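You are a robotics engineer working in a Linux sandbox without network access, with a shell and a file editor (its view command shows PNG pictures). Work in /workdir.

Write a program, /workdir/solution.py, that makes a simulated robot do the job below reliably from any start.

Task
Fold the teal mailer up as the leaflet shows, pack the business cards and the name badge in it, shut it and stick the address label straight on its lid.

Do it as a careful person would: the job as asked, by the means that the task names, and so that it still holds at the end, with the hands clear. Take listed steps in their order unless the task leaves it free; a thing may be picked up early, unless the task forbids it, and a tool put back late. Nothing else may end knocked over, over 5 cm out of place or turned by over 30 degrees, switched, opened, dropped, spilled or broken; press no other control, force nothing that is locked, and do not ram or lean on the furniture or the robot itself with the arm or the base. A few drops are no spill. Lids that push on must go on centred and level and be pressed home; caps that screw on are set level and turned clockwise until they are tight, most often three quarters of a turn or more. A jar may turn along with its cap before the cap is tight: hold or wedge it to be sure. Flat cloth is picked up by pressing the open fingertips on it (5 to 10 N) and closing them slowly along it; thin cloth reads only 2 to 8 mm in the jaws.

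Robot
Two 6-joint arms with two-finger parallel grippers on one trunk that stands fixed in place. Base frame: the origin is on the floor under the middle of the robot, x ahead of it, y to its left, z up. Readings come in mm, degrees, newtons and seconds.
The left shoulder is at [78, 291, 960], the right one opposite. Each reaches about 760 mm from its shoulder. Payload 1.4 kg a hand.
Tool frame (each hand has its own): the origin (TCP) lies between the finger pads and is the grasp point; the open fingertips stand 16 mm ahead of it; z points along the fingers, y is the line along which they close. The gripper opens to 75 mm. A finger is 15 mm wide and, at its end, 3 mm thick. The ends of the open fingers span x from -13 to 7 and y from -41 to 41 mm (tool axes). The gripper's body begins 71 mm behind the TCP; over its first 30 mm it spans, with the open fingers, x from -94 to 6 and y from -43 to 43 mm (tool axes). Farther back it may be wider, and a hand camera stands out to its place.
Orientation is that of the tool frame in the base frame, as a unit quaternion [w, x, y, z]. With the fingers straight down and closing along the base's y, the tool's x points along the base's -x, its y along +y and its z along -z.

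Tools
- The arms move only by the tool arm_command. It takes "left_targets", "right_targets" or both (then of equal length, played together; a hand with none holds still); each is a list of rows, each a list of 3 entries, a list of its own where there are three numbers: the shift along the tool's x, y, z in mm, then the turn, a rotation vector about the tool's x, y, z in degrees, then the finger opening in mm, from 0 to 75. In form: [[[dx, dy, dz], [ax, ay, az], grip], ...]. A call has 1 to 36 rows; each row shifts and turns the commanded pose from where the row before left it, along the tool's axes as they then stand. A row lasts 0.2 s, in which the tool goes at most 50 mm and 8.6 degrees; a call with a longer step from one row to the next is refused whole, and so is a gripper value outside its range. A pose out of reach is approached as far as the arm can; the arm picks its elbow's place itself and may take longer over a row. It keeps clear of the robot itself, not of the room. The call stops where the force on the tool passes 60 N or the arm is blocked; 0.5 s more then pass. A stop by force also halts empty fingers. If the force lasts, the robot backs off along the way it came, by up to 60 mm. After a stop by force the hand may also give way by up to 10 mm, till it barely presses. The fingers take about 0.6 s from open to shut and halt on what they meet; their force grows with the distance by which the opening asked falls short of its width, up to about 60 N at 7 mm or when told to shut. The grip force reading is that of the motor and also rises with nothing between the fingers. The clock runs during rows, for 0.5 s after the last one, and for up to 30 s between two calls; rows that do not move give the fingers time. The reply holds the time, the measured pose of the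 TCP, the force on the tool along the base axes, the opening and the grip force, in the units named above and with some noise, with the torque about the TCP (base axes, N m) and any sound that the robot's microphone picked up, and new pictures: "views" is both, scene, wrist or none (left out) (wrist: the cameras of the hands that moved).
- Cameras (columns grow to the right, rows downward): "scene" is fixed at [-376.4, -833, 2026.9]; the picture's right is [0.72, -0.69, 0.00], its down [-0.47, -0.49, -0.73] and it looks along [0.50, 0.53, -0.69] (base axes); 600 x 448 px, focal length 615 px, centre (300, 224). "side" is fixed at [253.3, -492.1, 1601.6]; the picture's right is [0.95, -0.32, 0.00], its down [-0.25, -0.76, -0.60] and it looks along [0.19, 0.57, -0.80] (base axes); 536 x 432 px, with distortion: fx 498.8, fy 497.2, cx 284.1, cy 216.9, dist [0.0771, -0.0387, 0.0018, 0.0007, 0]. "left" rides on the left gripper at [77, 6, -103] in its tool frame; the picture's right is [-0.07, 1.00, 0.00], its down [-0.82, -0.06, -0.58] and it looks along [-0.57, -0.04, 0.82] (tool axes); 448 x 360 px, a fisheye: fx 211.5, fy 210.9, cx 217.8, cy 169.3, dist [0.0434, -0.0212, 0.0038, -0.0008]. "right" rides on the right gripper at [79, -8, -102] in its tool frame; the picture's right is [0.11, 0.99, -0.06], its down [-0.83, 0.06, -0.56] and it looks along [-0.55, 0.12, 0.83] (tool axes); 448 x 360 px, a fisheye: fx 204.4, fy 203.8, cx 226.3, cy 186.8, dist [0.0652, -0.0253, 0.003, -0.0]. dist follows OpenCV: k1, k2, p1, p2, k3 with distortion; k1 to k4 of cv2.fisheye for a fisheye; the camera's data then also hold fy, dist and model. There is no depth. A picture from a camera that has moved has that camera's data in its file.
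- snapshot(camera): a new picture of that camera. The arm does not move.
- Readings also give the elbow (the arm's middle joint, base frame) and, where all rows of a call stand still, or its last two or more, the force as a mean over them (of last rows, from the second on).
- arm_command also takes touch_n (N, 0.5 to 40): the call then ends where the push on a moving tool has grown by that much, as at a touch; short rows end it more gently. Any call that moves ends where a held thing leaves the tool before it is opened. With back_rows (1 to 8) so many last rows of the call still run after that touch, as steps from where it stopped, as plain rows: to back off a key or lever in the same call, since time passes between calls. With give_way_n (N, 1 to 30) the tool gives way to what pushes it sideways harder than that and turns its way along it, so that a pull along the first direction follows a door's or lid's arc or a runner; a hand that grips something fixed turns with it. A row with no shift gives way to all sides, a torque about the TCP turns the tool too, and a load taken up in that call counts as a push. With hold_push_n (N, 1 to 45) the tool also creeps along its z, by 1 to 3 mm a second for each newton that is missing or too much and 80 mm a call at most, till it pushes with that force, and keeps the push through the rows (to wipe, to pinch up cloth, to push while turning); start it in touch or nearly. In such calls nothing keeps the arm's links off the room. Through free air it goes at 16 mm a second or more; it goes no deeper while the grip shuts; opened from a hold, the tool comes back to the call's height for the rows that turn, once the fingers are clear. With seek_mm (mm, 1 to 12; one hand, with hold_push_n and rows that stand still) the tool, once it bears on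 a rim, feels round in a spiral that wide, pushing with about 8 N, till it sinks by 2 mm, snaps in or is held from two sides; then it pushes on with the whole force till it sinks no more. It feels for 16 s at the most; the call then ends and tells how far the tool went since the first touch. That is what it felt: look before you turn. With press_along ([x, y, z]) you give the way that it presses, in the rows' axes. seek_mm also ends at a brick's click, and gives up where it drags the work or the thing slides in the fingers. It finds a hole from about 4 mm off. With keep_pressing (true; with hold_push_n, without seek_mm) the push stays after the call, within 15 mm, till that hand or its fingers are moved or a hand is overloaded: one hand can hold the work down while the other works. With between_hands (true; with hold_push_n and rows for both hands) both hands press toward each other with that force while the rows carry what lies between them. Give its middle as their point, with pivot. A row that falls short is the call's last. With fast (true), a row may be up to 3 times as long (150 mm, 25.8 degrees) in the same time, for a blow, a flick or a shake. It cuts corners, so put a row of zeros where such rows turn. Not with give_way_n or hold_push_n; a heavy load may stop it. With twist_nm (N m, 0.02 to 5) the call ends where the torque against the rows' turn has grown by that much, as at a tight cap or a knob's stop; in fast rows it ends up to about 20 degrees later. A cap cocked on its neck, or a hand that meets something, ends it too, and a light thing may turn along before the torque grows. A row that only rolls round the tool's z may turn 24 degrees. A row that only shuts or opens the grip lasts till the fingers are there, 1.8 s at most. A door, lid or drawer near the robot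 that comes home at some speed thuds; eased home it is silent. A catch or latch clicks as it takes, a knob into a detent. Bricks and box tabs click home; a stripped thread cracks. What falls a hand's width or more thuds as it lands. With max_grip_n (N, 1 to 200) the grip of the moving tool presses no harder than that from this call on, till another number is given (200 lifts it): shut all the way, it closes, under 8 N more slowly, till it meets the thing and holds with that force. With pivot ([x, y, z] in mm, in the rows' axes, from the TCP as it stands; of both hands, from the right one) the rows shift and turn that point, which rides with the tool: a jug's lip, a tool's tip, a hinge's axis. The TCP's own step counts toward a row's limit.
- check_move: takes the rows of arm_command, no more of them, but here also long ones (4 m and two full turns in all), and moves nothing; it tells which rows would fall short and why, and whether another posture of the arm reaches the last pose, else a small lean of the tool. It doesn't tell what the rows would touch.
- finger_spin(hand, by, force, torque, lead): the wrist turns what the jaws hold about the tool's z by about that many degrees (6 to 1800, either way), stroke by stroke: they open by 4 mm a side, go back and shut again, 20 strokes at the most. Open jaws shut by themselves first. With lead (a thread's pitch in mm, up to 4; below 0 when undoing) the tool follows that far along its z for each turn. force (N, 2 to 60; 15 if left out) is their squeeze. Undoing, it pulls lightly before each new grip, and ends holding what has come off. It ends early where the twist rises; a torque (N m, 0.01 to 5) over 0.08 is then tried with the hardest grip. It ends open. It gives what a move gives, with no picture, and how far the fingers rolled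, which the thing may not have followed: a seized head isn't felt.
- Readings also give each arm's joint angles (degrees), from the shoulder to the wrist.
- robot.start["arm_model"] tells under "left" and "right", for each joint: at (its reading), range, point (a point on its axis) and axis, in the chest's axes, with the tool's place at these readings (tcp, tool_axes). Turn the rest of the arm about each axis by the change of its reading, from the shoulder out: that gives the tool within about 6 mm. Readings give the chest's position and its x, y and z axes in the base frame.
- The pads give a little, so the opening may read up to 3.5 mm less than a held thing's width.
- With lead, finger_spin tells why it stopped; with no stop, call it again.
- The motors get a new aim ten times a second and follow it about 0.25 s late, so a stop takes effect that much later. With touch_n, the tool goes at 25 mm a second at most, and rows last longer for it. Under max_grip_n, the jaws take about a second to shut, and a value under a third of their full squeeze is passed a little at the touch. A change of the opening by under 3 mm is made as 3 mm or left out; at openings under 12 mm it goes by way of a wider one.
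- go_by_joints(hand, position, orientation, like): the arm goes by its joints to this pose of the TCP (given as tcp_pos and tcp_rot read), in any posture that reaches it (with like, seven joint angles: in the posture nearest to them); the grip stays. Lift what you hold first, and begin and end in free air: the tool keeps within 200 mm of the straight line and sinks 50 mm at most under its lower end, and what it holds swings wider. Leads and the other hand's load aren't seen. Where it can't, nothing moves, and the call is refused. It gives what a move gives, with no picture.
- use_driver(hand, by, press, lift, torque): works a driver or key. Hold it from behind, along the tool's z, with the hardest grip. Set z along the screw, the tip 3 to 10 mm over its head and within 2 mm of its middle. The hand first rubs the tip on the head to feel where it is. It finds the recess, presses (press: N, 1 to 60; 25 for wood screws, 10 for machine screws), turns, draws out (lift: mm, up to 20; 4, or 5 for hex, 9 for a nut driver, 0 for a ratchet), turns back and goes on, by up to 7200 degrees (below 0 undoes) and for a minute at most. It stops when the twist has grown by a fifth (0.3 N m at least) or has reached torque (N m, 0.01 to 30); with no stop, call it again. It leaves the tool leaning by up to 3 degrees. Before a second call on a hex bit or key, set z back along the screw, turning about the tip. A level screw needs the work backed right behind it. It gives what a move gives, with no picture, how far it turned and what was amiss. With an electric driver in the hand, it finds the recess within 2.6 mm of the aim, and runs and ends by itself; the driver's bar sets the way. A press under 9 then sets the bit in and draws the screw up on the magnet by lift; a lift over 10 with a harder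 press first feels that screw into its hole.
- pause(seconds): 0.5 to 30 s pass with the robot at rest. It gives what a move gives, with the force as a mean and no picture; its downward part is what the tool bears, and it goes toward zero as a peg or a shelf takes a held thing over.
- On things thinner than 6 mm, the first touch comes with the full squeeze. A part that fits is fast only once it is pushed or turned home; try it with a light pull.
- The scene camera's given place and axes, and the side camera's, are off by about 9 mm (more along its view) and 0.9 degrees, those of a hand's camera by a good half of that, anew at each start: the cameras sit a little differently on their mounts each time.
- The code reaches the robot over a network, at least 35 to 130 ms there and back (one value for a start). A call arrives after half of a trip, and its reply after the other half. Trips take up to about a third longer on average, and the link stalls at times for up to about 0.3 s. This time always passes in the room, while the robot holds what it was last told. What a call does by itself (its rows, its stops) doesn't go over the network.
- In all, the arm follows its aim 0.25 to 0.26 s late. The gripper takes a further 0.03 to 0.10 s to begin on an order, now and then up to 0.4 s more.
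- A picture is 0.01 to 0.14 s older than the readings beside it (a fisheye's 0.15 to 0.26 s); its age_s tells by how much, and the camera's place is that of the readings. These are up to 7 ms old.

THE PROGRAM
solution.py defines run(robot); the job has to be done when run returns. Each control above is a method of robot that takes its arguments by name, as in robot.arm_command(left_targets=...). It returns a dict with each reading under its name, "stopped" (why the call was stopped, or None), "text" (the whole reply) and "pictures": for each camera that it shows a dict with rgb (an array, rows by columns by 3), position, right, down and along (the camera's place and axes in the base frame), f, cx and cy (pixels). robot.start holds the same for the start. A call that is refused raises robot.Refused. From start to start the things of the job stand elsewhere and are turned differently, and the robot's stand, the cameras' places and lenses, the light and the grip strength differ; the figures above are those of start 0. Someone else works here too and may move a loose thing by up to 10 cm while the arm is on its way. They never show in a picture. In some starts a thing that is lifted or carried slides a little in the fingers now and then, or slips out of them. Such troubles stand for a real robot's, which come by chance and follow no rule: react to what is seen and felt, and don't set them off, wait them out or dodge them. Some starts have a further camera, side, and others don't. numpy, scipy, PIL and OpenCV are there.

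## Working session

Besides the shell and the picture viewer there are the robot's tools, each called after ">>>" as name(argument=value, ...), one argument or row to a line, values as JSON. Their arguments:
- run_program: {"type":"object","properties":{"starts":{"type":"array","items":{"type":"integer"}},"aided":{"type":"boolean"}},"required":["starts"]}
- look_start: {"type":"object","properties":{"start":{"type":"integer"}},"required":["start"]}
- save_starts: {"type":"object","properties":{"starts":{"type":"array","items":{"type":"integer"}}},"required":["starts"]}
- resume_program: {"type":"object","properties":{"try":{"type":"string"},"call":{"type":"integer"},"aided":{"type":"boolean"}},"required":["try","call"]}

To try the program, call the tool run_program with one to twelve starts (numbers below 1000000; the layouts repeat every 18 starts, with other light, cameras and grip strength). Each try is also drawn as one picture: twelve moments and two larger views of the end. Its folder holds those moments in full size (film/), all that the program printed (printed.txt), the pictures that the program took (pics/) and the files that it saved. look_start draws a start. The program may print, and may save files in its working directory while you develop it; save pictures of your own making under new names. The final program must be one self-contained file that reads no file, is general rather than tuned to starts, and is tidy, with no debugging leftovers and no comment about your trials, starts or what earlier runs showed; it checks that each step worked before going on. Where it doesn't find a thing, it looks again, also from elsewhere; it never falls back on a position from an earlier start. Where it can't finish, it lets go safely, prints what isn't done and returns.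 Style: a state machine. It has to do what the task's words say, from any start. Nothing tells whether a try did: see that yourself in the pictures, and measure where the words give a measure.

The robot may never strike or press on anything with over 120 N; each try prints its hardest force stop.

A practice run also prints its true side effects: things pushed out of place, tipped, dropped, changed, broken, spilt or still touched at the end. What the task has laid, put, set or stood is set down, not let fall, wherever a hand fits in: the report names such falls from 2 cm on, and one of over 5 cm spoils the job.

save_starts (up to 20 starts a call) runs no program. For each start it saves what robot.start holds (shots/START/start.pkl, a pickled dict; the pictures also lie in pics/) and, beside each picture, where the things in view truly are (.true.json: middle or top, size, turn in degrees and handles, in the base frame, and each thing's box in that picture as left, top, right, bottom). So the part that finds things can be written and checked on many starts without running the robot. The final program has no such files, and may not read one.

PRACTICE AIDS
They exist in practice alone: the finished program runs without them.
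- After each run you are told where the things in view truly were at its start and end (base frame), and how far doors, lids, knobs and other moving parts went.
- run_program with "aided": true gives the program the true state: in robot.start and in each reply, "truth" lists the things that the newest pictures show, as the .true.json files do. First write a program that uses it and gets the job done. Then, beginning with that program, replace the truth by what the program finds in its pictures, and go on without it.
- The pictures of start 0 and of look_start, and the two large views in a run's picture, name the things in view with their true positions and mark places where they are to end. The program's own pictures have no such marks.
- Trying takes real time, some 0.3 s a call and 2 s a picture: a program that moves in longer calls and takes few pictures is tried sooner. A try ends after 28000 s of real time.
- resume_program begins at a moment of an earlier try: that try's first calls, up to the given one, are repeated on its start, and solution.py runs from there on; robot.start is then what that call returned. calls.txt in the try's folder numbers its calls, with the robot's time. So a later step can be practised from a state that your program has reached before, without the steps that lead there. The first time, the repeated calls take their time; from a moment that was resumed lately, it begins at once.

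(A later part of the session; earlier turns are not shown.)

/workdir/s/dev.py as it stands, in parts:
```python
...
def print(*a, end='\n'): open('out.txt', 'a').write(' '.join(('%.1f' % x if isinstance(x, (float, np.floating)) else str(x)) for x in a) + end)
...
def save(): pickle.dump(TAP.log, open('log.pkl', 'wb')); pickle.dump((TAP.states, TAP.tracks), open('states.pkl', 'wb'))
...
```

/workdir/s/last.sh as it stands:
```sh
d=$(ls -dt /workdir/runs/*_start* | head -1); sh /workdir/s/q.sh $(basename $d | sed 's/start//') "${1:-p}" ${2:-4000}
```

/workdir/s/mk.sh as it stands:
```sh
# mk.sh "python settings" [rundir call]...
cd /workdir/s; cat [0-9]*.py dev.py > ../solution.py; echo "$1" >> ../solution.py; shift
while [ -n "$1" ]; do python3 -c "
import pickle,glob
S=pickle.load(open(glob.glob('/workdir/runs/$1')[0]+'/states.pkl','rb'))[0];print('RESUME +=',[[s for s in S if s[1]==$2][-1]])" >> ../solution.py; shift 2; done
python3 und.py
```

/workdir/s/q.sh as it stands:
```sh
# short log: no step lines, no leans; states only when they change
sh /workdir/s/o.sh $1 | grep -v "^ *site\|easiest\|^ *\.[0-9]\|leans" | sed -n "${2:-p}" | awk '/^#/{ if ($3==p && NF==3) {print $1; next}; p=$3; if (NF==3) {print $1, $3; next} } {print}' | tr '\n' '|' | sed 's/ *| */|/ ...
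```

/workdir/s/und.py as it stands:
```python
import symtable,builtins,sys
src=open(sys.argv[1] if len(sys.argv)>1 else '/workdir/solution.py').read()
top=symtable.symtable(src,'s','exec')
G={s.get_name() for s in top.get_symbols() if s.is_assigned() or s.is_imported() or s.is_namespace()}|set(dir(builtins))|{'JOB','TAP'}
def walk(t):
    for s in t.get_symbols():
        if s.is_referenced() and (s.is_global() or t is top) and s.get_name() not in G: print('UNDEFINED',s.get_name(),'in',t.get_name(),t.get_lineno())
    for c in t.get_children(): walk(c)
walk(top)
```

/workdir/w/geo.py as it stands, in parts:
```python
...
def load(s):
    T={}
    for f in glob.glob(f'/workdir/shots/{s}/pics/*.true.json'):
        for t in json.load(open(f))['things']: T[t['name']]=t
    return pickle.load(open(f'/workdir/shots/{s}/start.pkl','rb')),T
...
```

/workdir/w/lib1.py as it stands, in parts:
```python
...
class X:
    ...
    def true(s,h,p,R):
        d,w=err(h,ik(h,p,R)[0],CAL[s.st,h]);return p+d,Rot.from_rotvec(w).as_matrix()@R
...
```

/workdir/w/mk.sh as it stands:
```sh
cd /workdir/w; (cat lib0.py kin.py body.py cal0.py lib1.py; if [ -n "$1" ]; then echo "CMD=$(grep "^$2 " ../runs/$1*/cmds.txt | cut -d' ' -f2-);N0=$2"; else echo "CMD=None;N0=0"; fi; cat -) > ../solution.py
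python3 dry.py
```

View /workdir/runs/137_start225/film.png

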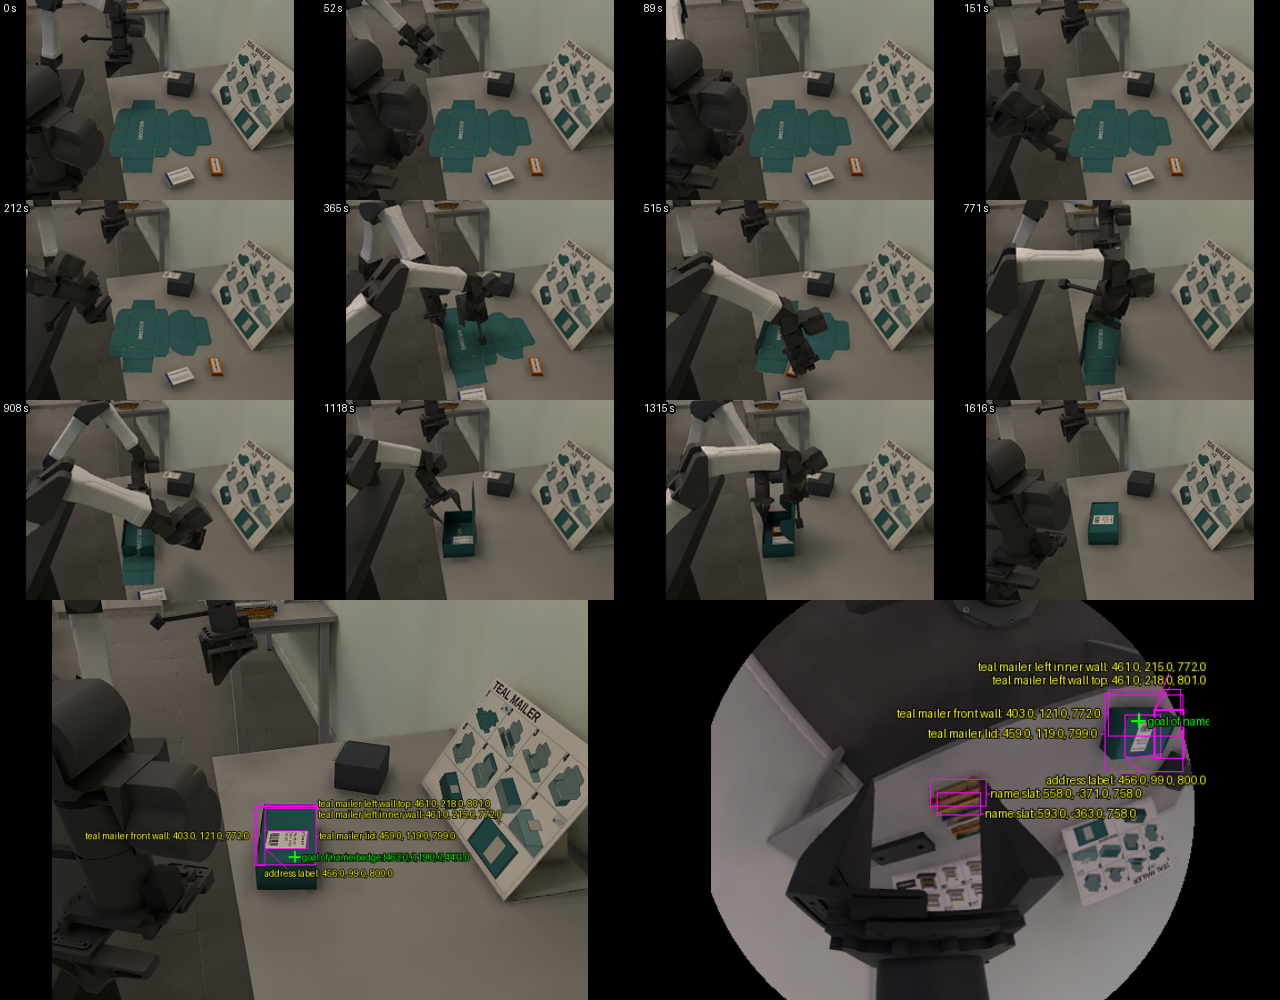

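```bash
cd /workdir/s; sh last.sh; ls /workdir/runs/137_start225 /workdir/runs/137_start225/film; ls /workdir/shots | head -3; python3 - <<'E'
import json,glob
f=sorted(glob.glob('/workdir/shots/*/pics/*scene.true.json'))[0]
for t in json.load(open(f)) if isinstance(json.load(open(f)),list) else json.load(open(f)).get('things'):
    if 'label' in t['name'] or t['name'] in('teal mailer lid','teal mailer','teal mailer inside'): print(t)
E
```

```text
== 137_start225|#616 stick_label|M 453,116/-91 fr=90 ba=90 LID=93 fl=99 lfe=90 lbe=90 lw=101 lo=90 lt=88 li=92 rfe=90 rbe=90 rw=100 ro=90 rt=88 ri=92|held 1 0.91 [-0.7 6.1 0.7] [-0.5 0.1 4.2]|#632 press_label|#653 inspect|M 455,115/-92 LID=100|askew -1.7 [19.2 -4.8 60.4]|#661 t1616 real 110 cpu 7 MB 175|

/workdir/runs/137_start225:
calls.txt
film
film.png
log.pkl
out.txt
pics
printed.txt
solution.py
states.pkl

/workdir/runs/137_start225/film:
00_0s.png
01_52s.png
02_89s.png
03_151s.png
04_212s.png
05_365s.png
06_515s.png
07_771s.png
08_908s.png
09_1118s.png
10_1315s.png
11_1616s.png
0
1
10
{'name': 'teal mailer', 'centre': [529.0, 61.0, 751.0], 'size': [201.0, 110.0, 2.0], 'yaw': 86.0, 'tilt': 0, 'foot_top_z': [750.0, 752.0], 'box': [284, 222, 336, 275]}
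{'name': 'teal mailer inside', 'top': [525.0, 62.0, 752.0], 'size': [162.0, 84.0], 'yaw': 86.0}
{'name': 'address label', 'centre': [389.0, 375.0, 825.0], 'size': [56.0, 78.0, 0.0], 'yaw': -94.0, 'tilt': 0, 'foot_top_z': [825.0, 826.0], 'box': [176, 193, 208, 211]}
{'name': 'teal mailer lid', 'centre': [363.0, 72.0, 751.0], 'moves': 'turns', 'axis': [0.06, 1.0, 0.0], 'pivot': [416.0, 68.0, 751.0], 'now': -0.0, 'shut_open': [90.0, 0.0], 'box': [219, 258, 291, 294]}
{'name': 'label feeder', 'centre': [433.0, 372.0, 787.0], 'size': [120.0, 118.0, 75.0], 'yaw': -94.0, 'tilt': 0, 'foot_top_z': [750.0, 825.0], 'box': [179, 184, 233, 229]}
```

```bash
cd /workdir; python3 - <<'E'
from PIL import Image
im=Image.open('runs/137_start225/film/11_1616s.png');print(im.size)
w,h=im.size
a=im.crop((int(w*0.68),int(h*0.17),w,int(h*0.78))).resize((int(w*0.32*3.2),int(h*0.61*3.2)),Image.LANCZOS)
b=im.crop((int(w*0.33),int(h*0.45),int(w*0.55),int(h*0.78))).resize((int(w*0.22*3.2),int(h*0.33*3.2)),Image.LANCZOS)
o=Image.new('RGB',(a.width+b.width,a.height));o.paste(a,(0,0));o.paste(b,(a.width,0));o.save('w/a.png')
E
```

```text
(640, 400)
```

View /workdir/w/a.png

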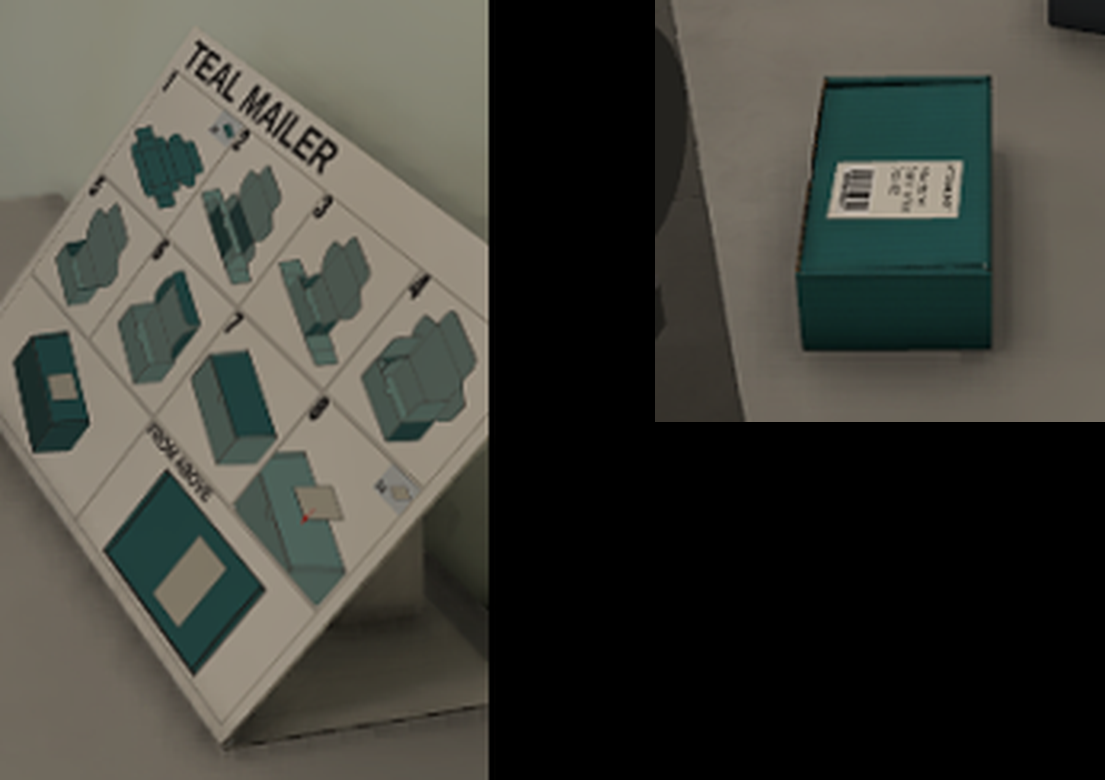

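```bash
cd /workdir/s; mkdir -p ../bak/137; cp [0-9]*.py ../bak/137; sh mk.sh "VERBOSE=0"
```

```text
(no output)
```

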